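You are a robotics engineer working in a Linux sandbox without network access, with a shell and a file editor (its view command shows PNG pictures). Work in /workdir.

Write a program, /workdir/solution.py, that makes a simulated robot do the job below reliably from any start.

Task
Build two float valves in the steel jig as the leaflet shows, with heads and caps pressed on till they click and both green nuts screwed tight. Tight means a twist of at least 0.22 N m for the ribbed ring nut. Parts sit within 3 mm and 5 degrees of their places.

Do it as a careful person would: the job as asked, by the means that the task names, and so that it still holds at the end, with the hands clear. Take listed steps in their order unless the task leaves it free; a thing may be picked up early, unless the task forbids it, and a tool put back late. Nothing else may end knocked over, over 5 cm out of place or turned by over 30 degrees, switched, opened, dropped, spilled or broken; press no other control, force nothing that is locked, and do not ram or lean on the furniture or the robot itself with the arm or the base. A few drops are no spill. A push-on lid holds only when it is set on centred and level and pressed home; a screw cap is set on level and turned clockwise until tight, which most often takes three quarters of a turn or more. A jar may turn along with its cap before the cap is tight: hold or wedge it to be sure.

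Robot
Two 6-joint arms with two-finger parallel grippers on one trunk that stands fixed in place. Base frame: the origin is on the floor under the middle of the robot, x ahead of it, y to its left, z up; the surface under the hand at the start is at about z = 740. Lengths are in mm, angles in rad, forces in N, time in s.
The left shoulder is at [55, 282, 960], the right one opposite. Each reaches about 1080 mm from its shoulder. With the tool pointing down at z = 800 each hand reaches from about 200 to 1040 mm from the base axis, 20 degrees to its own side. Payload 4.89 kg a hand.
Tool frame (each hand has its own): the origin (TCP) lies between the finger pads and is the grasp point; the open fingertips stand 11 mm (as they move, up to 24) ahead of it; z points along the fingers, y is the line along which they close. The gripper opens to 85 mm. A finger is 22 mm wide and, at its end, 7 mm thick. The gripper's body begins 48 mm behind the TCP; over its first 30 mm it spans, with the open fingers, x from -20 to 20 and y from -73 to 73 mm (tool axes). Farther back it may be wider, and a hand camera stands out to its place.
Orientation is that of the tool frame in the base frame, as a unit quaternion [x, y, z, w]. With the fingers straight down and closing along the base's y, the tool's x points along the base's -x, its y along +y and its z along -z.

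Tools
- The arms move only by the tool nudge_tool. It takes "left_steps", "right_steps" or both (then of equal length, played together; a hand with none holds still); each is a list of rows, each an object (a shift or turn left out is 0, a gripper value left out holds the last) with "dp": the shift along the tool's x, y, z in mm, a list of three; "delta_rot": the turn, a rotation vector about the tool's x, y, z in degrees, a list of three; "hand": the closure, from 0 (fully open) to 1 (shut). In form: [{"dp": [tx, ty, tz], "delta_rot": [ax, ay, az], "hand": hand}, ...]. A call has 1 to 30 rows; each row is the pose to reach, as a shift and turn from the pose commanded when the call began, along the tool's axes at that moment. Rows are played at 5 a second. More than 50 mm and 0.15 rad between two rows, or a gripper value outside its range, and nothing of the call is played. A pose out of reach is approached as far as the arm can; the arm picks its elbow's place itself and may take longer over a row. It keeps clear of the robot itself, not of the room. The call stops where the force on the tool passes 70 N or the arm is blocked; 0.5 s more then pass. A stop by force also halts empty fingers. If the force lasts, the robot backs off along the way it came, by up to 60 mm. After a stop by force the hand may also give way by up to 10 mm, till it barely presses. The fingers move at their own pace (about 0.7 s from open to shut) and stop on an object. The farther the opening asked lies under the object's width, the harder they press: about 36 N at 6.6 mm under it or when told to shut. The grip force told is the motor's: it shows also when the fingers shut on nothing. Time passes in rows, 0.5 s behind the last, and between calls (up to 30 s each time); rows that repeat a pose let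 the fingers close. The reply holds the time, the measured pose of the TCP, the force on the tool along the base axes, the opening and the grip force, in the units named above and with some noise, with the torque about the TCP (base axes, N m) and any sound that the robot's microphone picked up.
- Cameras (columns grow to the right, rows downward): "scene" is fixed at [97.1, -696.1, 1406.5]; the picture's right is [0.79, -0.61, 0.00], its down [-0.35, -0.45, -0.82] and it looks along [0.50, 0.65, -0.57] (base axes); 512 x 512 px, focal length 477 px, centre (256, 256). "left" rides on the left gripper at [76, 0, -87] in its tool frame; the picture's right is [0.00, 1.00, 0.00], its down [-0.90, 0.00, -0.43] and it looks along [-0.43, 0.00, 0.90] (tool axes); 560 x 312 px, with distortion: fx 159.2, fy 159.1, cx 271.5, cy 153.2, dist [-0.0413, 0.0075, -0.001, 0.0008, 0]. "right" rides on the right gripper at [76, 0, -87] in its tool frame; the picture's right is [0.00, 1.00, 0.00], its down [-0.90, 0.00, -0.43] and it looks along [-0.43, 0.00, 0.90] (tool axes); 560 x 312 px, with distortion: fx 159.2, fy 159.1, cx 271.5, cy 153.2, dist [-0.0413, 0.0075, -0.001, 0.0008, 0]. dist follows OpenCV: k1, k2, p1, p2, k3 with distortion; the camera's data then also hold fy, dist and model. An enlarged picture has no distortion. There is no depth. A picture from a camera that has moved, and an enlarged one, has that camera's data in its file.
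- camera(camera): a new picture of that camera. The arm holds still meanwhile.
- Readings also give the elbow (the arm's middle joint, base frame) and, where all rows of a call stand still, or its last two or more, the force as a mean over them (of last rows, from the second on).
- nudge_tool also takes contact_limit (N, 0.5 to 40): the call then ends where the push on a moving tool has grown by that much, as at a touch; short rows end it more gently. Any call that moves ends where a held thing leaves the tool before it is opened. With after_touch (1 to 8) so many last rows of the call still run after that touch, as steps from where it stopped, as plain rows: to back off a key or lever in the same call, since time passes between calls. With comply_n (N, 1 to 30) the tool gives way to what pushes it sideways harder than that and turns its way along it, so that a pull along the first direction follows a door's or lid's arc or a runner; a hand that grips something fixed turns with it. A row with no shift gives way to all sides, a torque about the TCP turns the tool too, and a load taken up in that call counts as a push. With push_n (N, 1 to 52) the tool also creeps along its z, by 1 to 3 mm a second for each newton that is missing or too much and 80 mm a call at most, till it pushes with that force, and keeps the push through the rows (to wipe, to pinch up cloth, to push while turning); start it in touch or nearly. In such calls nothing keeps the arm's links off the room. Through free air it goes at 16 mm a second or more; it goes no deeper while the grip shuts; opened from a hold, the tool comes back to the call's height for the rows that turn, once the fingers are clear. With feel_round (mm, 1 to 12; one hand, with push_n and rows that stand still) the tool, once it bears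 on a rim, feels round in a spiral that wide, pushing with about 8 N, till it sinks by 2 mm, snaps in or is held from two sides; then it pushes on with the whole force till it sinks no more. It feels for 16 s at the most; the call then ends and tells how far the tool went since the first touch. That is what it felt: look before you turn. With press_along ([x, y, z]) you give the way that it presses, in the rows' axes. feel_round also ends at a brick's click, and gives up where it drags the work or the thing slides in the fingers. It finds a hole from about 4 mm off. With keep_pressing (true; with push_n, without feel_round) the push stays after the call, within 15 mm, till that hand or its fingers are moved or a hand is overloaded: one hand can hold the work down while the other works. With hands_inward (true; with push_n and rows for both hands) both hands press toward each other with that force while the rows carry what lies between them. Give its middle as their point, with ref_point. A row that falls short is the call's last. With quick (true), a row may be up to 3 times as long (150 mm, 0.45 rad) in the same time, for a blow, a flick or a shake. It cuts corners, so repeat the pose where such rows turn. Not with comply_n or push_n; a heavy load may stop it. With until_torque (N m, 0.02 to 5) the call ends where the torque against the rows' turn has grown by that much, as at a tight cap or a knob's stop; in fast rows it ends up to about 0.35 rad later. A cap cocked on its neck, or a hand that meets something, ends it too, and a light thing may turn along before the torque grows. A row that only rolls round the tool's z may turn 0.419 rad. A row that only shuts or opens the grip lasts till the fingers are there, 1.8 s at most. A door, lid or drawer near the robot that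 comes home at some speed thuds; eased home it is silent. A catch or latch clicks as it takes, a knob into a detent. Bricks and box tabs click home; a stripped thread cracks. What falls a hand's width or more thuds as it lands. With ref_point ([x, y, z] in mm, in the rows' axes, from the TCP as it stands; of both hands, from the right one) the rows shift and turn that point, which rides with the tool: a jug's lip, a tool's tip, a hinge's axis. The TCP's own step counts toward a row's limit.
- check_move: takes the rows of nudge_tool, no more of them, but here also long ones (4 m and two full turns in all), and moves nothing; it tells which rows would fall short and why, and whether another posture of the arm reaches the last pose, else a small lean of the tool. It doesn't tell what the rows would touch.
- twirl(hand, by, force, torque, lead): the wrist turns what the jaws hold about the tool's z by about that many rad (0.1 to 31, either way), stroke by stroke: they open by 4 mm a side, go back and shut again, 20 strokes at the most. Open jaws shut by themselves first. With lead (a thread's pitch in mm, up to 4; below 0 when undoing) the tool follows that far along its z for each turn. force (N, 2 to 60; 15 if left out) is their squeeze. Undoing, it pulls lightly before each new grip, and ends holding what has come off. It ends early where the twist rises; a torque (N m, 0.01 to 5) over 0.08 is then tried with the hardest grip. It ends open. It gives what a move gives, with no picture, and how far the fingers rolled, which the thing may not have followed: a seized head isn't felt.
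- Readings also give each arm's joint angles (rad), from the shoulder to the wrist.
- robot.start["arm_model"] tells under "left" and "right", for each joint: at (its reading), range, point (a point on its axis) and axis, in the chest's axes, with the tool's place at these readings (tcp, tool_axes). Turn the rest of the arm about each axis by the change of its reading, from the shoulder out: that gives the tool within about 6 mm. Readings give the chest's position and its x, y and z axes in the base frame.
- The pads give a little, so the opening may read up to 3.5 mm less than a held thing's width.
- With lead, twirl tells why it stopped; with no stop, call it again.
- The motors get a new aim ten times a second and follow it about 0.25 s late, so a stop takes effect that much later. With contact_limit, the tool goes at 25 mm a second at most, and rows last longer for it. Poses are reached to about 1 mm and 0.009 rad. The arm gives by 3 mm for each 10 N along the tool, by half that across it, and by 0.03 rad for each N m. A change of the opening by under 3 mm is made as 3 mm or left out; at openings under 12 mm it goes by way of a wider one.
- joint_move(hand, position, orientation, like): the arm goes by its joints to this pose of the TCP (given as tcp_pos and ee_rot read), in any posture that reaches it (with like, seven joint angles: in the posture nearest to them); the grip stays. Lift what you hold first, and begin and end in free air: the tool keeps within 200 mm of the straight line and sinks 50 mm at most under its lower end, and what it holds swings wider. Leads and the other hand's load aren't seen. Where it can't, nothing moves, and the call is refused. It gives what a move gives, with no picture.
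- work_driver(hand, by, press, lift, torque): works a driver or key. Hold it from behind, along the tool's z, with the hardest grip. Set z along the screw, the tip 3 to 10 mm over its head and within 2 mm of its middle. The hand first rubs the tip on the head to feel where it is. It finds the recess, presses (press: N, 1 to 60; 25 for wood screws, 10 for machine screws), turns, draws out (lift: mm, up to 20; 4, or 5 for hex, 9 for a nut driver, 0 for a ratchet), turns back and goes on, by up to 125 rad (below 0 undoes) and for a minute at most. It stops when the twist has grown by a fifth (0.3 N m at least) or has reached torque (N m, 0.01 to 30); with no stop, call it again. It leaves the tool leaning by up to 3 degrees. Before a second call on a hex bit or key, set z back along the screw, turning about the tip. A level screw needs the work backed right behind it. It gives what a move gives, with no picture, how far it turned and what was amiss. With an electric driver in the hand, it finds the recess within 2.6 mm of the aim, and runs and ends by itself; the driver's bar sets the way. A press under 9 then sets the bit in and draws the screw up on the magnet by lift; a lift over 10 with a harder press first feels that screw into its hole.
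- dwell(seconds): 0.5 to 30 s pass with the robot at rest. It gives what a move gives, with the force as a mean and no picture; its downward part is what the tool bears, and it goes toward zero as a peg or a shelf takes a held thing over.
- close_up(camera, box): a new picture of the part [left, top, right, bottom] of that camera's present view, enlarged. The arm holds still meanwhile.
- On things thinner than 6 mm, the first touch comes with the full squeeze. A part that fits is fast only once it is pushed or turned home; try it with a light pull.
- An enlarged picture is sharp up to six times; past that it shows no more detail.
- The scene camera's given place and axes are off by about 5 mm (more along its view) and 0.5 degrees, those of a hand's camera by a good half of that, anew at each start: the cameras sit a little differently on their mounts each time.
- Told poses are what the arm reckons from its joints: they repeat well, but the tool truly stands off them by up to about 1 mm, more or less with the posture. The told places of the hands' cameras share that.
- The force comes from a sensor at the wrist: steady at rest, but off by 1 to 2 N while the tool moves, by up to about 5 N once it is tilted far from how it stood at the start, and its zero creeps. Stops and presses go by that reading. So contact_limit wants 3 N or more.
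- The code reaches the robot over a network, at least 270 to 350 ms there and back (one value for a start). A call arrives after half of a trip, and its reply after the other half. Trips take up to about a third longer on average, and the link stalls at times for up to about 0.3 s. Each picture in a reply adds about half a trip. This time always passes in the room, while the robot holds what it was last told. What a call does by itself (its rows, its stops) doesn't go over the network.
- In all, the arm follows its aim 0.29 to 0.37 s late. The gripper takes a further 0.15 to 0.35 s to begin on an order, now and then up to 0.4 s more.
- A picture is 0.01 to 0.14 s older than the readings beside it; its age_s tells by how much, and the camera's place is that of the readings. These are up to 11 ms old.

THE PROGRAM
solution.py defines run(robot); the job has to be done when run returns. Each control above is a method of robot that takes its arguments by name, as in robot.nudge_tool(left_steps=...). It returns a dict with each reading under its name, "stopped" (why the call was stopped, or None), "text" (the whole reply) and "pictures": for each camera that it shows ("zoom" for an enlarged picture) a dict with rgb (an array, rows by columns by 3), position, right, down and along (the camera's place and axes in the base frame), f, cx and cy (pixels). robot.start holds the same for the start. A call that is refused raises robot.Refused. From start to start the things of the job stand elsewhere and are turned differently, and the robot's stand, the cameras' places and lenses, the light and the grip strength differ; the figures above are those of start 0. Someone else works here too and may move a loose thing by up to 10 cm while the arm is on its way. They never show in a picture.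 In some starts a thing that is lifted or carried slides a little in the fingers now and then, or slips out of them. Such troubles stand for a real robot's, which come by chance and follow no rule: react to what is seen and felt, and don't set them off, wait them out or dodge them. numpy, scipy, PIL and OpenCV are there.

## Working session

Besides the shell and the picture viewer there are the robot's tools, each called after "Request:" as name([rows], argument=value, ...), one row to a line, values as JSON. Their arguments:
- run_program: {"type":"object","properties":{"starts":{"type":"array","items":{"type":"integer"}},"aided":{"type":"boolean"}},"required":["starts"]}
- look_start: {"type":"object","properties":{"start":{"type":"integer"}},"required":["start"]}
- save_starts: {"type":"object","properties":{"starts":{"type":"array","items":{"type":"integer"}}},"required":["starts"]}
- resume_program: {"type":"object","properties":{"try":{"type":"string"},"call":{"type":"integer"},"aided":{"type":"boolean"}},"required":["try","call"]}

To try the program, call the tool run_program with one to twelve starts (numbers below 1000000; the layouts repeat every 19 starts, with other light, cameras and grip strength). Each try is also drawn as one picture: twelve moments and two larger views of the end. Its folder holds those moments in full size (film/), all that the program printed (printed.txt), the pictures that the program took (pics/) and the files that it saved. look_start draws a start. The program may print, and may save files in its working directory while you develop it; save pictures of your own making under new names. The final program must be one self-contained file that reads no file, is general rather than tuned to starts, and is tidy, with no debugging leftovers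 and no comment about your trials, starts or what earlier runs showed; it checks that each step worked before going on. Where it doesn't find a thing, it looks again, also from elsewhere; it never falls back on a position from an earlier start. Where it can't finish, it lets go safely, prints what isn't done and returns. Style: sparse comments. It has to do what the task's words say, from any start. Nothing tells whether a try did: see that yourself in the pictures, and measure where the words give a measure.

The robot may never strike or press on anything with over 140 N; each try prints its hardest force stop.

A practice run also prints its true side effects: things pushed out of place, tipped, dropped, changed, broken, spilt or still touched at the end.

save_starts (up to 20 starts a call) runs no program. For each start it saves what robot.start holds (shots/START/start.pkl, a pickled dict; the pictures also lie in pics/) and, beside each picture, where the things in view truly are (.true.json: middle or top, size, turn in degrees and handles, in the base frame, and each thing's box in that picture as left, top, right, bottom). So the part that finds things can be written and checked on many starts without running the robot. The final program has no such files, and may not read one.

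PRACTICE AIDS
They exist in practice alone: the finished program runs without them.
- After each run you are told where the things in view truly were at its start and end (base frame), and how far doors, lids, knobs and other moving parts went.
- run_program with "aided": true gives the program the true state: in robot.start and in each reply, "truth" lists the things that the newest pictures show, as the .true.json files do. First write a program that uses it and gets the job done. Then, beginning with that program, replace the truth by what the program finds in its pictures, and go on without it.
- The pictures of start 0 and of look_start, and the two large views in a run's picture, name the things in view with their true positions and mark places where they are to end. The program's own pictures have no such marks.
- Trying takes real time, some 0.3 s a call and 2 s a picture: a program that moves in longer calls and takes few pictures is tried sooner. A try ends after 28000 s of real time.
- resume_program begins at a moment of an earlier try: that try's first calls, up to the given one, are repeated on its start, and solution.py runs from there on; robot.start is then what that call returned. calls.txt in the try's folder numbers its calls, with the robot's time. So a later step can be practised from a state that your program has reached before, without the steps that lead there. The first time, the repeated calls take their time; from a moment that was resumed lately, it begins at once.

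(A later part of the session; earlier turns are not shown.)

```bash
cd /workdir; wc -l src/*.py
```

```text
  134 src/10_base.py
  222 src/15_shapes.py
   83 src/20_view.py
  188 src/25_fit.py
  321 src/30_find.py
  245 src/40_hand.py
  155 src/50_plan.py
  177 src/55_bench.py
  482 src/60_job.py
 2007 total
```

```bash
cd /workdir; cat src/60_job.py
```

```text
STEREO = [(-20, 45, 0), (-20, -45, 0), (0, 0, 0), (25, 35, -10), (25, -35, -10), (0, 0, -40)]
UPRIGHT = (1.5, 1.5, 0.2, 0.3, 0.3, 2)


def retreat(hand):
    """How far a hand draws back to be clear of the part that it lets go."""
    return hand.grip.depth + hand.held.shape.radius + 25


class Picker(Bench):
    """Picks parts up, and passes them between the hands till one holds them by the top."""

    def __init__(self, robot):
        super().__init__(robot)
        self.failed = []

    def best_grip(self, hand, thing, room=None):
        def extra(grip, pose):
            cost = sum(40 for R in self.failed if norm(pose.R - R) < 0.8)
            if thing.shape is HEAD and grip.kind == "top":
                cost += 0.004 * wrap(yaw_of(grip.pose.R) - 90) ** 2
            return cost
        return (room or self.room(hand, thing)).best_grip(thing, extra)

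    def grip_on(self, hand, thing):
        grip = self.best_grip(hand, thing)[0]
        if grip is None:
            raise Lost(f"there is no way to grip the {thing.shape.name}", thing.middle)
        return grip

    def locate(self, hand, thing):
        """Measures a part from near by, on the bench or in the other hand, and returns the views."""
        grip = self.best_grip(hand, thing)[0]
        if grip:
            above, opening = (thing.pose @ grip.pose).back(approach(thing, grip) + 10), grip.opening
        else:
            above, opening = Pose(thing.middle + Z * (thing.shape.size + 80), DOWN), 60
        views, others = self.look_round(hand, thing, above, STEREO, 3, opening), self.near(hand, thing)
        if thing in self.loose:
            seen = find_again(thing, views, others)
        else:
            seen = fit(slide(thing.copy(), views, level_shifts(3.6), others), views, others, 2.5, (3, 3, 3, 3, 3, 4))
        note_fit("locate", seen, views, others)
        if min(seen.support, seen.latest) > 0.42:
            thing.pose = seen.pose
        elif thing in self.loose:
            self.forget(thing)
            raise Lost(f"the {thing.shape.name} has gone from its place", thing.middle)
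        return views

    def take(self, hand, thing):
        """Looks at a part and closes the fingers on it."""
        views = self.locate(hand, thing)
        grip = self.grip_on(hand, thing)
        goal = thing.pose @ grip.pose
        note("grip", hand.side, thing.shape.name, grip.kind, grip.depth, grip.opening, goal.p, yaw_of(goal.R), angle(goal.axis, -Z))
        above = goal.back(approach(thing, grip))
        self.travel(hand, above, grip.opening)
        hand.settle(above)
        try:
            if hand.feel(goal, 8, 10) and norm(hand.pose.p - goal.p) > 3.5:
                self.failed.append(goal.R)
                raise Lost(f"the fingers met something at the {thing.shape.name}", thing.middle)
            views, others = views + [hand.look(thing.middle, min(2 * thing.shape.size + 20, 110))], self.near(hand, thing)
            fit(thing, views, others, reach=1.5, freedom=(1, 1, 1, 1, 1, 2))
            note_fit("take", thing, views, others)
            if thing.latest < 0.25 and thing in self.loose:
                self.loose.remove(thing)
                raise Lost(f"the {thing.shape.name} has gone from between the fingers", thing.middle)
            if not hand.close_on(grip.width):
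                self.failed.append(goal.R)
                raise Lost(f"the fingers didn't close on the {thing.shape.name}", thing.middle)
        except Lost:
            note("opening", hand.opening)
            hand.jaws(grip.opening)
            hand.move(above, step=20)
            raise
        hand.held, hand.grip, hand.width = Thing(thing.shape, centred(hand.pose.inv() @ thing.pose)), grip, hand.opening

    def lift(self, hand):
        """Draws a part straight back till it is free."""
        room = self.room(hand)
        goals = [hand.aim.back(by) for by in range(45, 200, 15)]
        hand.move(next((goal for goal in goals if room.gap(goal, hand.opening, hand.held) > 8), goals[0]), step=15)

    def fetch(self, shape):
        """Picks up the handiest loose part of a shape, but first one that is perched on a valve."""
        if not any(thing.shape is shape for thing in self.loose):
            self.survey()
        options = []
        for thing in [thing for thing in self.loose if thing.shape is shape]:
            near, perched = self.hand_at(thing.middle), any(valve.is_under(thing) for valve in self.valves)
            for hand, more in ((near, 0), (self.other(near), 50)):
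                options.append((not perched, self.best_grip(hand, thing)[1] + more, hand, thing))
                if options[-1][1] < np.inf:
                    break
        if not options:
            raise Trouble(f"no {shape.name} was found")
        _, _, hand, thing = min(options, key=lambda option: option[:2])
        self.park(self.other(hand))
        self.take(hand, thing)
        self.loose.remove(thing)
        self.lift(hand)
        return hand

    def feel_hold(self, hand):
        """Finds how the part lies in the fingers now; it may have slid."""
        load = hand.load
        views = [hand.look(load.middle, 2 * load.shape.size + 25)]
        slide(load, views, np.outer(np.arange(-2, 14.1, 0.7), -Z))
        fit(load, views, reach=2.5, freedom=(0.6, 0.3, 4, 0.5, 2, 2), frame=hand.pose.R)
        note_fit("hold", load, views, [])
        note("in hand", hand.held.pose.p, (hand.pose.inv() @ load.pose).p, angle(load.pose.axis, hand.load.pose.axis))
        if load.support > 0.3:
            hand.held.pose = hand.pose.inv() @ load.pose

    def offer(self, giver):
        """The pose in which one hand shows its part so that the other can take it from above."""
        taker, room, held = self.other(giver), self.room(giver), giver.held
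        turns = [turn(Z, -giver.sign * yaw) @ turn(Y, pitch - 90) @ DOWN @ turn(Z, roll)
                 for yaw in (25, 45, 5, 65) for pitch in (0, 15, 30, -15) for roll in (0, 180, 90, -90)]
        tilts = np.array([angle(R @ held.pose.axis, Z) for R in turns]).round(-1)
        best, least = None, np.inf
        for i in np.argsort(tilts, kind="stable"):
            for x, y, z in ((-125, 0, 130), (-125, 50, 160), (-150, 0, 190)):
                pose = Pose(self.jig.p + [x, -giver.sign * y, z], turns[i])
                if least < 50 + 1.2 * tilts[i]:
                    continue
                q, back = (giver.chain.posture(pose.back(by)) for by in (0, retreat(giver) + 10))
                if q is None or back is None or room.arm_gap(back) < 0:
                    continue
                if min(room.gap(pose, giver.opening, held), room.arm_gap(q)) > 12:
                    shown = Room(taker, self.things() + [Thing(giver.body.shape, pose)], giver.chain.balls(q))
                    cost = self.best_grip(taker, Thing(held.shape, pose @ held.pose), shown)[1]
                    best, least = (pose, cost) if cost < least else (best, least)
                    break
        if best is None:
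            raise Trouble(f"the {held.shape.name} can't be handed over")
        return best

    def hand_over(self, giver):
        taker = self.other(giver)
        self.park(taker)
        self.travel(giver, self.offer(giver))
        self.feel_hold(giver)
        thing = giver.load
        try:
            self.take(taker, thing)
        except Lost as trouble:
            raise Trouble(str(trouble)) from None
        clear = giver.aim.back(retreat(giver))
        giver.release(giver.grip.opening)
        giver.move(clear, step=15)
        return taker

    def hold_by_top(self, shape):
        hand = next((hand for hand in self.hands if hand.held), None) or self.fetch(shape)
        for _ in range(3):
            if hand.grip.kind != "top":
                hand = self.hand_over(hand)
        if hand.grip.kind != "top":
            raise Trouble(f"the {shape.name} can't be turned upright")
        self.park(self.other(hand))
        return hand

    def set_down(self, hand):
        """Lays the held part on a free spot of the bench."""
        self.park(self.other(hand))
        room, axis = self.room(hand), DOWN @ hand.held.pose.axis
        R = swing(axis, {"top": Z, "side": unit(axis * [1, 1, 0]), "bottom": -Z}[hand.grip.kind]) @ DOWN
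        for x, y in product((-180, -230), (150, 260, 40, 370)):
            low = Pose(self.jig.p + [x, hand.sign * y, 0], R)
            low = low.shifted(Z * (TABLE - lowest(low, hand.opening, hand.held)))
            if room.gap(low, 85, hand.held) > 20 and self.try_travel(hand, low.shifted(Z * 30)):
                hand.feel(low.shifted(-Z * 3), 5)
                self.loose.append(hand.load)
                hand.release(hand.grip.opening)
                hand.move(hand.aim.back(60), step=15)
                return
        raise OutOfReach(f"there is no room to lay the {hand.held.shape.name} down")


# The height of each part's lower end in the finished valve, and the part that it goes onto.
SEATS = {TUBE: (757, SOCKET), COLLAR: (806, TUBE), GUARD: (830, TUBE), FLOAT: (833.5, TUBE), FILTER: (895, TUBE),
         HEAD: (909, TUBE), DIAPHRAGM: (952, HEAD), INSERT: (956, HEAD), NUT: (952, INSERT), CAP: (970.5, INSERT)}
# How far over its seat a part may come to rest before it is turned or pressed home.
SHORT = {TUBE: 10, HEAD: 14, NUT: 9, CAP: 13}
TIGHT = 0.35


class Job(Picker):
    """Builds the valves, step by step."""

    def spout_error(self, head):
        return wrap(head.yaw - heading(-self.jig.R[:, 1]))

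    def upright(self, hand, point, yaw):
        """The tool's pose that stands the held part on a point."""
        R = swing(down(yaw) @ hand.held.pose.axis, Z) @ down(yaw)
        return Pose(point - R @ hand.held.pose.p, R)

    def choose_valve(self, hand):
        """The nearest valve that lacks the held part, and the tool's turn over it."""
        shape, room = hand.held.shape, self.room(hand)
        wish = -self.spout_error(Thing(HEAD, Pose([0, 0, 0], DOWN) @ hand.held.pose)) if shape is HEAD else 0
        for valve in self.valves[::hand.sign]:
            for yaw in sorted(np.r_[wish, -120:121:30], key=lambda yaw: abs(wrap(yaw - wish))) if shape not in valve.parts else ():
                high, low = (self.upright(hand, valve.top + Z * z, yaw) for z in (25, 3))
                postures = [hand.chain.posture(pose) for pose in (high, low)]
                if all(q is not None and room.arm_gap(q) > 5 for q in postures) and room.gap(low, hand.grip.opening) > 3:
                    return valve, yaw
        raise OutOfReach(f"the {hand.side} hand can't bring the {shape.name} to its valve")

    def aim_at(self, hand, valve, yaw):
        """Measures the held part and its mate, and stops just over the valve."""
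        mate = valve.parts[SEATS[hand.held.shape][1]]
        end = Thing(CAP, Pose(mate.top - Z * 12))
        shifts = [(-45, 25, 0), (-45, -25, 0), (-10, 50, 0), (-10, -50, 0), (0, 0, 0)]
        above = self.upright(hand, valve.top + Z * 25, yaw)
        for first, reach in ((0, 2.5), (2, 6)):
            views = self.look_round(hand, end if mate.shape is TUBE else mate, above, shifts[first:], 2)
            others = self.near(hand, mate)
            seen = fit(mate.copy(), views, others, reach, UPRIGHT)
            note_fit("mate", seen, views, others)
            note("mate", mate.top, seen.top)
            if seen.support > 0.35:
                break
        else:
            raise Trouble(f"the {mate.shape.name} of the {valve.name} valve isn't at its place")
        mate.pose = seen.pose
        self.feel_hold(hand)
        hover = self.upright(hand, np.r_[mate.top[:2], valve.top[2] + 5], yaw)
        self.travel(hand, hover.shifted(Z * 15))
        hand.move(hover, step=15)
        hand.settle(hover)

    def set_on(self, hand, valve, yaw):
        """Lowers the held part onto a valve, as far as it goes lightly or the fingers can go."""
        shape, room = hand.held.shape, self.room(hand)
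        for attempt in range(3):
            self.aim_at(hand, valve, yaw)
            hover, seat = hand.aim, SEATS[shape][0]
            drop = next(z for z in np.arange(-2, 99.0)
                        if room.gap(hover.shifted(Z * (seat + z - hand.load.pose.p[2])), hand.width + 4) > 1.2 or z > 90)
            goal = hover.shifted(Z * (seat + drop - hand.load.pose.p[2]))
            enough = seat + max(SHORT.get(shape, 0), drop + 3, 2.5)
            hand.feel(goal, 10, 4)
            if hand.load.pose.p[2] > enough and attempt:
                hand.play([hand.aim] * 2, push_n=8, feel_round=4)
                hand.feel(Pose([*hand.aim.p[:2], goal.p[2]], hand.aim.R), 10, 4)
            note("set on", shape.name, valve.name, "bottom", hand.load.pose.p, "seat", seat, "drop", drop, hand.force)
            if hand.load.pose.p[2] <= enough and (shape is not TUBE or self.find_flats(hand)):
                return
            hand.move(Pose([*hand.aim.p[:2], hover.p[2] + 15], hand.aim.R), step=15)
        raise Trouble(f"the {shape.name} doesn't go onto the {valve.name} valve")

    def find_flats(self, hand):
        """Turns the tube under a light push till its hexagon sinks into the socket."""
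        for _ in range(3):
            if hand.load.pose.p[2] > SEATS[TUBE][0] + 2.5:
                free = hand.force[2]
                hand.play([hand.aim.shifted(-Z * 2.5)] * 3)
                for _ in range(14):
                    note("flats", hand.load.pose.p[2], hand.force[2] - free)
                    if hand.force[2] - free < 3:
                        break
                    hand.play([hand.aim.turned(turn(Z, 5), hand.load.top)] * 2)
                else:
                    return False
                hand.feel(hand.aim.shifted(-Z * 10), 8, 2)
        return hand.load.pose.p[2] <= SEATS[TUBE][0] + 2.5

    def off_centre(self, valve, thing, views):
        """How far the filter lies beside the middle of the tube's end; the head would catch on its flange."""
        tube, seated = valve.parts[TUBE].copy(), thing.stood_on([*thing.middle[:2], SEATS[FILTER][0]])
        others = [part for part in valve.parts.values() if part.shape is not TUBE]
        fit(tube, views, others + [seated], 2.5, UPRIGHT)
        fit(seated, views, others + [tube], 1.5, UPRIGHT)
        note_fit("centre", seated, views, others + [tube])
        note("off centre", (seated.middle - tube.top)[:2] * 100, tube.support, seated.support)
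        return (seated.middle - tube.top) * [1, 1, 0]

    def centre(self, hand, valve):
        """Shifts the held filter to the middle of the tube."""
        for left in range(6, -1, -1):
            hand.feel(hand.aim.shifted(-Z * 6), 5, 1.5)
            off = self.off_centre(valve, hand.load, [hand.look(valve.top, 50)])
            note("   at", hand.pose.p * 10)
            if norm(off) < 0.35 or not left:
                return
            hand.move(hand.aim.shifted(Z * 2.5 - off))

    def press(self, hand, valve):
        """Presses the held part till it clicks, at need once more with the shut fingertips."""
        top = hand.load.top
        clicked = hand.press_till_click()
        self.let_go(hand, valve)
        if not clicked:
            hand.move(Pose(top + Z * (tip_ahead(0) + 6), hand.aim.R), opening=0, step=5)
            hand.feel(hand.aim.shifted(-Z * 20), 5, 2)
            clicked = hand.press_till_click()
            hand.move(hand.aim.shifted(Z * 60), step=15)
        return clicked

    def screw(self, hand, valve):
        """Screws the nut tight while the other hand keeps the head from turning; undoes it if it jams."""
        helper, head = self.other(hand), valve.parts[HEAD]
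        hold = Pose([*head.top[:2], 926] - 7 * self.jig.R[:, 1], self.jig.R @ turn(Y, -80) @ DOWN).back(9.6)
        rolled, tight = 0, False
        self.travel(helper, hold.back(70), 70)
        helper.settle(hold.back(70))
        if not helper.feel(hold, 8, 10) and helper.close_on(56):
            hand.held = None
            while not tight and rolled < 40:
                by, tight = hand.twirl(12, TIGHT)
                rolled += max(by, 1)
                note("twirl", by, tight, hand.pose.p, hand.torque * 100, helper.opening)
            tight = tight and rolled > 11
            if not tight:
                hand.twirl(-min(rolled + 4, 25), 1)
        helper.jaws(70)
        helper.move(hold.back(70), step=15)
        self.park(helper)
        self.let_go(hand, valve)
        return tight

    def let_go(self, hand, valve):
        """Opens as widely as there is room for, since even one pad can drag a part along, and rises."""
        room, width = self.room(hand), hand.grip.width
        least = min(room.gap(hand.pose, width + 4) - 0.3, 1.5)
        opening = next(width + more for more in (13, 10, 7, 4) if room.gap(hand.pose, width + more) > least)
        hand.release(max(hand.opening, opening))
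        note("let go", hand.side, hand.pose.p, hand.opening - width, hand.force)
        hand.move(Pose([*hand.aim.p[:2], max(valve.top[2] + 50, hand.aim.p[2] + 45)], hand.aim.R), step=15)

    def fasten(self, hand, valve):
        """Makes the part fast in its own way, lets go of it and tells whether it holds."""
        if hand.held.shape in (HEAD, CAP):
            return self.press(hand, valve)
        if hand.held.shape is NUT:
            return self.screw(hand, valve)
        if hand.held.shape is FILTER:
            self.centre(hand, valve)
        self.let_go(hand, valve)
        return True

    def inspect(self, hand, valve, thing):
        """Looks for a loose part on a valve, moves it to where it is seen and tells whether that is its seat."""
        seat, mate = SEATS[thing.shape][0], valve.parts[SEATS[thing.shape][1]]
        above = Pose([*mate.top[:2], max(valve.top[2], thing.top[2]) + 55], DOWN)
        rises, views = np.outer(np.arange(0, max(thing.pose.p[2] - seat, 0) + 6), Z), []
        for shifts in (STEREO, STEREO[2:]):
            seated = thing.stood_on([*mate.top[:2], seat])
            views += self.look_round(hand, seated, above, shifts, 2, 60)
            others = [other for other in self.near(hand, seated) if other is not thing]
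            free = fit(slide(seated.copy(), views, rises, others), views, others, 4, (3, 3, 4, 8, 8, 20))
            fit(seated, views, others, reach=2.5, freedom=(2, 2, 0.15, 0.3, 0.3, 10))
            note_fit("inspect", seated, views, others)
            note("inspect", thing.shape.name, valve.name, seated.pose.p - [*mate.top[:2], seat], seated.support, "free", free.middle - seated.middle, free.tilt, free.support)
            if seated.support > max(0.35, free.support - 0.1) and norm(seated.top[:2] - mate.top[:2]) < 3.5:
                thing.pose = seated.stood_on([*seated.top[:2], seat]).pose
                return thing.shape is not FILTER or norm(self.off_centre(valve, thing, views)) < 0.68
        if free.support < 0.4:
            self.loose.remove(thing)
            raise Lost(f"the {thing.shape.name} isn't on the {valve.name} valve", valve.top)
        thing.pose = free.pose
        return False

    def read_spout(self, hand, valve):
        """Measures how far a valve's spout is turned from its way."""
        head, views = valve.parts[HEAD], []
        for yaw in (90, 0, -90):
            above = Pose([*head.top[:2], valve.top[2] + 45], down(yaw))
            views += self.look_round(hand, head, above, [(15, 35, 0), (15, -35, 0)] + STEREO, 2, 62)
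            others = self.near(hand, head)
            turns = [Thing(HEAD, Pose(head.pose.p, turn(Z, roll))) for roll in np.arange(0, 360, 4)]
            scores = np.array([plainness(guess, views, others, 0.45) for guess in turns])
            seen = fit(turns[scores.argmax()], views, others, reach=1.5, freedom=(1, 1, 0.3, 0.3, 0.3, 10))
            rival = scores[np.abs(wrap(4 * (np.arange(90) - scores.argmax()))) > 15].max()
            note_fit("spout", seen, views, others)
            note("spout", valve.name, self.spout_error(seen), "lead", scores.max() - rival)
            if scores.max() > rival + 10:
                head.pose = seen.stood_on([*seen.top[:2], SEATS[HEAD][0]]).pose
                return self.spout_error(head)
        raise Trouble(f"the spout of the {valve.name} valve isn't seen")

    def aim_spout(self, valve):
        """Swivels a valve's head from above till its spout points to the right, as in the leaflet."""
        hand, knob = self.hand_at(valve.top), valve.parts.get(NUT, valve.parts[HEAD])
        grip = hand.grip = grips(knob.shape)[0]
        self.park(self.other(hand))
        for _ in range(5):
            error = self.read_spout(hand, valve)
            if abs(error) < 1.8:
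                return
            point = np.r_[valve.parts[HEAD].top[:2], knob.pose.p[2] + grip.pose.p[2]]
            start = Pose(point, down(error / 2))
            self.travel(hand, start.back(50), grip.opening)
            hand.settle(start.back(50))
            if not hand.feel(start, 8, 10) and hand.close_on(grip.width):
                rows = hand.route([Pose(point, down(-error / 2))], 10, 4)[0]
                hand.play(rows + rows[-1:] * 2, until_torque=0.2)
                note("swivel", error, hand.torque * 100, hand.force)
            self.let_go(hand, valve)
        raise Trouble(f"the spout of the {valve.name} valve doesn't stay in its direction")

    def add(self, shape):
        """Adds one part to a valve that lacks it."""
        hand = self.hold_by_top(shape)
        valve, yaw = self.choose_valve(hand)
        hand.sounds.clear()
        try:
            self.set_on(hand, valve, yaw)
            thing = hand.load
            fast = self.fasten(hand, valve)
        except Slipped as slip:
            if not valve.is_under(slip.thing):
                raise
            thing, fast = slip.thing, shape not in SHORT
            self.let_go(hand, valve)
        self.loose.append(thing)
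        seated = self.inspect(hand, valve, thing)
        if seated and not fast and shape in (HEAD, CAP):
            valve.doubts.append(f"its {shape.name} was pressed on but didn't click")
        elif not fast or not seated and shape not in (HEAD, NUT, CAP):
            raise Trouble(f"the {shape.name} doesn't sit right on the {valve.name} valve")
        self.loose.remove(thing)
        valve.parts[shape] = thing
        self.failed.clear()

    def persist(self, step, *arguments):
        """Does a step; after a trouble it looks round or takes a new hold, and tries again."""
        trouble = None
        for attempt in range(6):
            note_state(self)
            try:
                for hand in self.hands:
                    if hand.held and attempt and attempt % 2 == 0:
                        self.set_down(hand)
                if isinstance(trouble, Lost):
                    self.search(trouble.place)
                return step(*arguments)
            except Trouble as error:
                note("TROUBLE", error)
                trouble = error
        raise trouble

    def build(self):
        if not self.jig:
            self.learn_jig()
            self.persist(self.survey)
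        for shape in PARTS:
            while not all(shape in valve.parts for valve in self.valves):
                self.persist(self.add, shape)
            if shape in (HEAD, CAP):
                for valve in self.valves:
                    self.persist(self.aim_spout, valve)

    def clear_away(self):
        for hand in self.hands:
            if hand.held:
                self.set_down(hand)
        for hand in self.hands:
            self.park(hand)


def run(robot):
    job = Job(robot)
    try:
        job.build()
    except Trouble as trouble:
        print(f"The job isn't done: {trouble}.")
    for valve in job.valves:
        faults = valve.doubts + [f"it lacks the {shape.name}" for shape in PARTS if shape not in valve.parts]
        print(f"The {valve.name} valve " + (f"isn't done: {'; '.join(faults)}." if faults else "has all its parts."))
    try:
        if job.valves:
            job.persist(job.clear_away)
    except Trouble as trouble:
        print(f"The hands aren't clear: {trouble}.")
```

```bash
cd /workdir; cat src/10_base.py src/40_hand.py
```

```text
"""Builds two float valves in the steel jig, as the leaflet shows."""
from collections import namedtuple
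from functools import cached_property, lru_cache
from itertools import cycle, islice, product

import cv2
import numpy as np
from scipy.spatial import cKDTree
from scipy.spatial.transform import Rotation

X, Y, Z = np.eye(3)
DOWN = np.diag([-1.0, 1.0, -1.0])
TABLE, MAT, PLATE_TOP, JIG_TOP = 740.0, 746.0, 750.0, 800.0
norm = np.linalg.norm

# Hue and its tolerance, then where saturation and brightness fade in and out.
COLOURS = {
    "red": (-1, 7, (0.22, 0.38, 2, 3), (0.1, 0.2, 8, 9)),
    "orange": (22, 8, (0.24, 0.38, 2, 3), (0.2, 0.35, 8, 9)),
    "yellow": (46, 8, (0.4, 0.55, 2, 3), (0.2, 0.35, 8, 9)),
    "green": (135, 20, (0.28, 0.42, 2, 3), (0.1, 0.2, 8, 9)),
    "blue": (218, 14, (0.38, 0.55, 2, 3), (0.1, 0.2, 8, 9)),
    "beige": (45, 18, (0.08, 0.13, 0.42, 0.55), (0.2, 0.35, 8, 9)),
    "pale": (0, 180, (-2, -1, 0.08, 0.135), (0.3, 0.45, 8, 9)),
    "black": (0, 180, (-2, -1, 0.13, 0.24), (-2, -1, 0.25, 0.38)),
}


class Trouble(Exception):
    """A step went wrong and may be tried again."""


class OutOfReach(Trouble):
    """A move was not begun, as there is no way for it."""


class Lost(Trouble):
    """Things near a place are not where they were thought to be."""

    def __init__(self, why, place):
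        super().__init__(why)
        self.place = place


class Slipped(Lost):
    """A part has left the fingers."""

    def __init__(self, thing):
        super().__init__(f"the {thing.shape.name} slipped from the fingers", thing.middle)
        self.thing = thing


def unit(v):
    v = np.asarray(v, float)
    return v / np.maximum(norm(v, axis=-1, keepdims=True), 1e-9)


def dot(a, b):
    return np.einsum("...i,...i", a, b)


def turn(axis, degrees):
    return cv2.Rodrigues(unit(axis) * np.radians(degrees))[0]


def spin(vector):
    return cv2.Rodrigues(np.asarray(vector, float))[0]


def rotvec(R):
    return Rotation.from_matrix(R).as_rotvec()


def angle(a, b):
    return np.degrees(np.arctan2(norm(np.cross(a, b)), np.dot(a, b)))


def swing(a, b):
    """The smallest rotation that takes direction a to b."""
    axis = np.cross(a, b)
    if norm(axis) < 1e-6:
        axis = np.cross(a, X if abs(a[0]) < 0.9 else Y)
    return turn(axis, angle(a, b))


def down(yaw):
    """The tool pointing down; at yaw 0 its camera is on the robot's side."""
    return turn(Z, yaw) @ DOWN


def heading(v):
    return np.degrees(np.arctan2(v[1], v[0]))


def wrap(degrees, period=360):
    return (degrees + period / 2) % period - period / 2


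def ramp(x, low, high):
    return np.clip((x - low) / (high - low), 0, 1)


class Pose:
    def __init__(self, p, R=np.eye(3)):
        self.p, self.R = np.array(p, float), np.array(R, float)

    def __matmul__(self, other):
        if isinstance(other, Pose):
            return Pose(self.p + self.R @ other.p, self.R @ other.R)
        return np.asarray(other, float) @ self.R.T + self.p

    def back(self, by):
        return Pose(self.p - by * self.axis, self.R)

    def inv(self):
        return Pose(-self.R.T @ self.p, self.R.T)

    def shifted(self, by):
        return Pose(self.p + by, self.R)

    def turned(self, R, about):
        return Pose(about + R @ (self.p - about), R @ self.R)

    @property
    def axis(self):
        return self.R[:, 2]


MOUNT = Pose([76, 0, -87], turn(Y, -25.44) @ turn(Z, 90))


def tip_ahead(opening):
    """How far the fingertips stand ahead of the TCP."""
    return 11 + 0.93 * (np.sqrt(57.1 ** 2 - (opening / 2 - 5) ** 2) - 43)


def roll_between(start, goal):
    return heading((swing(start.axis, goal.axis) @ start.R).T @ goal.R[:, 0])


def between(start, goal, roll, step, step_angle):
    lean = rotvec(swing(start.axis, goal.axis))
    total = np.hypot(np.degrees(norm(lean)), roll)
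    n = int(np.ceil(max(norm(goal.p - start.p) / step, total / step_angle, 1e-6)))
    return [Pose(start.p + (goal.p - start.p) * t, spin(lean * t) @ start.R @ turn(Z, roll * t))
            for t in np.arange(1, n + 1) / n]


class Chain:
    """The arm's kinematics, from the model that the robot tells."""
    JOINTS = [0, 1, 3, 4, 5, 6]
    RADIUS = 62

    def __init__(self, start, side):
        model = start["arm_model"][side]
        chest = Pose(start["chest position"], np.array(start["chest axes"]).T)
        self.at = np.array(model["at"])[self.JOINTS]
        self.range = np.array(model["range"])[self.JOINTS]
        self.points = chest @ np.array(model["point"])[self.JOINTS]
        self.axes = unit(np.array(model["axis"])[self.JOINTS] @ chest.R.T)
        self.tool = chest @ Pose(model["tcp"], np.array(model["tool_axes"]).T)

    def forward(self, q):
        link, points, axes = Pose([0, 0, 0]), [], []
        for point, axis, change in zip(self.points, self.axes, q - self.at):
            points.append(link @ point)
            axes.append(link.R @ axis)
            R = spin(axis * change)
            link = link @ Pose(point - R @ point, R)
        return link @ self.tool, np.array(points), np.array(axes)

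    def balls(self, q):
        """Centres of balls that cover the forearm and the wrist."""
        tool, points, _ = self.forward(q)
        corners = [*points[2:5], tool.back(242).p, tool.back(190).p]
        return np.vstack([corners[1:4], *(line(a, b, 50) for a, b in zip(corners, corners[1:]))])

    def solve(self, goal, q):
        for _ in range(25):
            tool, points, axes = self.forward(q)
            miss = np.r_[goal.p - tool.p, 200 * cv2.Rodrigues(goal.R @ tool.R.T)[0].ravel()]
            if norm(miss) < 1:
                return q
            J = np.vstack([np.cross(axes, tool.p - points).T, 200 * axes.T])
            step = np.linalg.solve(J.T @ J + 50 * np.eye(6), J.T @ miss)
            q = q + step * min(1, 0.4 / np.abs(step).max())
        return None

    def allows(self, q):
        inside = (q > self.range[:, 0] + 0.06).all() and (q < self.range[:, 1] - 0.06).all()
        return inside and abs(np.sin(q[4])) > 0.2 and 0.25 < q[2] < 2.75

    def follow(self, start, goal, q):
        """Joint angles at the goal and the roll (degrees) that gets there within the limits."""
        roll = roll_between(start, goal)
        for pose in between(start, goal, roll, 120, 25)[:-1] + [goal]:
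            q = self.solve(pose, q)
            if q is None or not self.allows(np.r_[q[:5], 0]):
                return None
        for extra in (0, 2 * np.pi, -2 * np.pi):
            end = q + np.r_[np.zeros(5), extra * np.sign(self.axes[5] @ self.tool.axis)]
            if self.allows(end):
                return end, roll + np.degrees(extra)
        return None

    def posture(self, goal):
        """Joint angles for a pose, or None if it is out of reach."""
        way = self.follow(self.tool, goal, self.at)
        return way and way[0]


class Hand:
    def __init__(self, robot, side):
        self.robot, self.side = robot, side
        self.sign = 1 if side == "left" else -1
        self.chain = Chain(robot.start, side)
        self.lens = {key: robot.start["pictures"][side][key] for key in ("position", "f", "cx", "cy", "dist")}
        self.mount, self.balance = MOUNT, np.ones(3)
        self.bias = self.shift = np.zeros(3)
        self.held = self.grip = self.width = None
        self.sounds = []
        self.read(robot.start)
        self.bias = self.lens["position"] - self.pose @ MOUNT.p
        self.aim = self.pose = self.pose.shifted(self.bias)

    def align(self, by):
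        """Shifts this hand's idea of the base frame."""
        self.shift, self.bias = self.shift + by, self.bias + by
        self.aim, self.pose = self.aim.shifted(by), self.pose.shifted(by)

    @property
    def load(self):
        return Thing(self.held.shape, self.pose @ self.held.pose)

    @property
    def body(self):
        return Thing(gripper(round(self.opening)), self.pose)

    def read(self, reply):
        def get(name):
            return np.array(reply[f"{self.side}_{name}"], float)
        self.pose = Pose(get("tcp_pos") + self.bias, Rotation.from_quat(get("ee_rot")).as_matrix())
        self.q = get("joint angles")[Chain.JOINTS]
        self.opening, self.squeeze = float(get("opening")), float(get("gripper_force"))
        self.force, self.torque = get("wrist_force"), get("wrist_torque")
        self.sounds += [reply["heard"]] if reply.get("heard") else []
        note_reply(self, reply)
        return reply

    def call(self, control, **arguments):
        try:
            return getattr(self.robot, control)(**arguments)
        except self.robot.Refused as refusal:
            raise Trouble(f"the robot refused {control}: {refusal}") from None

    def steps(self, poses, opening=None):
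        closure = {} if opening is None else {"hand": float(np.clip(1 - opening / 85, 0, 1))}
        rows = [self.aim.inv() @ pose for pose in poses]
        return {self.side + "_steps": [{"dp": row.p.tolist(), "delta_rot": np.degrees(rotvec(row.R)).tolist(), **closure}
                                       for row in rows]}

    def play(self, poses, opening=None, **options):
        """Plays rows and tells why they were stopped."""
        stopped = self.read(self.call("nudge_tool", **self.steps(poses, opening), **options))["stopped"]
        self.aim = poses[-1]
        off = self.aim.inv() @ self.pose
        astray = (norm(off.p) > 5 or norm(rotvec(off.R)) > 0.04) and norm(self.force) < 8
        if stopped or astray or "push_n" in options:
            note_short(self, off, stopped)
            self.aim = self.pose
        self.check_hold()
        return stopped

    def route(self, goals, step, step_angle=8):
        """The poses on the way through the goals, leg by leg."""
        legs, at, q = [], self.aim, self.q
        for goal in goals:
            way = self.chain.follow(at, goal, q)
            if way is None:
                raise OutOfReach(f"the {self.side} arm can't reach {goal.p.round()}")
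            q, roll = way
            rolls_only = norm(goal.p - at.p) < 1e-6 and angle(at.axis, goal.axis) < 1e-3
            legs.append(between(at, goal, roll, step, 2 * step_angle if rolls_only else step_angle))
            at = goal
        return legs

    def reaches(self, goal):
        return self.chain.follow(self.aim, goal, self.q) is not None

    def approves(self, goals):
        """Whether the robot itself finds a way in reach and clear of its own body."""
        poses = [pose for leg in self.route(goals, 90, 20) for pose in leg]
        text = self.call("check_move", **self.steps(poses[:30]))["text"]
        note_check(self, text)
        return "fall short" not in text

    def move(self, *goals, opening=None, step=45):
        poses = [pose for leg in self.route(goals, step) for pose in leg + leg[-1:]]
        poses += poses[-1:]
        while poses:
            n = next((i for i, pose in enumerate(poses[:30]) if norm(rotvec(self.aim.R.T @ pose.R)) > 2.7), 30)
            start, part, poses = self.aim, poses[:n], poses[n:]
            stopped = self.play(part, opening)
            pressed = not stopped and norm(self.force) > 14
            if stopped or pressed or norm(self.pose.p - part[-1].p) > 12:
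                note("    BLOCKED", self.side, self.pose.p, part[-1].p, self.force, self.torque)
                if pressed:
                    self.play([*part[::-1], start][:5])
                raise Lost(f"the {self.side} arm met something on its way", part[-1].p)

    def settle(self, goal):
        """Goes to a pose in free air, to within the joints' stiction."""
        for _ in range(4):
            off = goal.inv() @ self.pose
            if norm(off.p[:2]) < 0.45 and abs(off.p[2]) < 0.8 and norm(rotvec(off.R)) < 0.005:
                break
            self.aim = self.pose
            self.move(goal, step=15)
        self.aim = self.pose

    def feel(self, goal, limit, step=5):
        """Goes slowly toward a pose; tells whether a touch ended the move."""
        poses = self.route([goal], step)[0]
        return any(self.play(poses[i:i + 30], contact_limit=limit) for i in range(0, len(poses), 30))

    def press_till_click(self):
        """Presses down harder step by step, rocks a held part that sticks, and tells whether it clicked."""
        start, free = self.aim, self.force[2]
        for depth in np.arange(1.5, 32, 1.5):
            if "snap" in self.sounds or self.force[2] - free > 40:
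                break
            self.play([start.shifted(-Z * depth)] * 2)
            note("   press", depth, self.pose.p, self.force)
        eased = self.aim.shifted(Z * min(9, depth))
        for around in range(0, 720, 60):
            if self.held and "snap" not in self.sounds:
                self.play([eased.turned(turn(turn(Z, around) @ X, 3), self.load.middle)] * 2)
                note("   rock", around, self.pose.p, self.force)
        self.play([Pose([*start.p[:2], self.pose.p[2]], start.R)] * 2)
        return "snap" in self.sounds

    def jaws(self, opening):
        self.play([self.aim] * 2, opening)

    def close_on(self, width):
        """Tells whether the fingers have met something of that width."""
        self.jaws(max(width - 12, 0))
        return abs(self.opening - width + 0.7) < 3 and self.squeeze > 5

    def release(self, opening):
        self.held = self.width = None
        self.jaws(opening)

    def check_hold(self):
        if self.held and (self.squeeze < 5 or self.opening < self.width - 5):
            lost, self.held, self.width = self.load, None, None
            raise Slipped(lost)

    def twirl(self, by, torque):
        """Screws what the jaws hold; tells how far they rolled and whether the torque was reached."""
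        reply = self.read(self.call("twirl", hand=self.side, by=by, force=25, torque=torque, lead=np.sign(by) * 2.0))
        self.aim = self.pose
        return abs(reply["fingers rolled"]), "torque asked" in (reply["stopped"] or "")

    def snap(self, box):
        picture = self.call("close_up", camera=self.side, box=[int(v) for v in box])["pictures"]["zoom"]
        return View(picture, self)

    def look(self, point, size):
        """An enlarged picture that shows about `size` mm round a point."""
        lens = self.lens
        x, y, depth = (self.pose @ self.mount).inv() @ point
        depth = max(depth, 30)
        r2 = min((x * x + y * y) / depth ** 2, 3)
        f = lens["f"] * (1 + lens["dist"][0] * r2 + lens["dist"][1] * r2 ** 2) / depth
        half = np.clip(size / 2 * f * np.sqrt(1 + r2), 26, 150)
        u = np.clip(lens["cx"] + f * x, half, 560 - half)
        v = np.clip(lens["cy"] + f * y, half, 312 - half)
        return self.snap([u - half, v - half, u + half, v + half])
```

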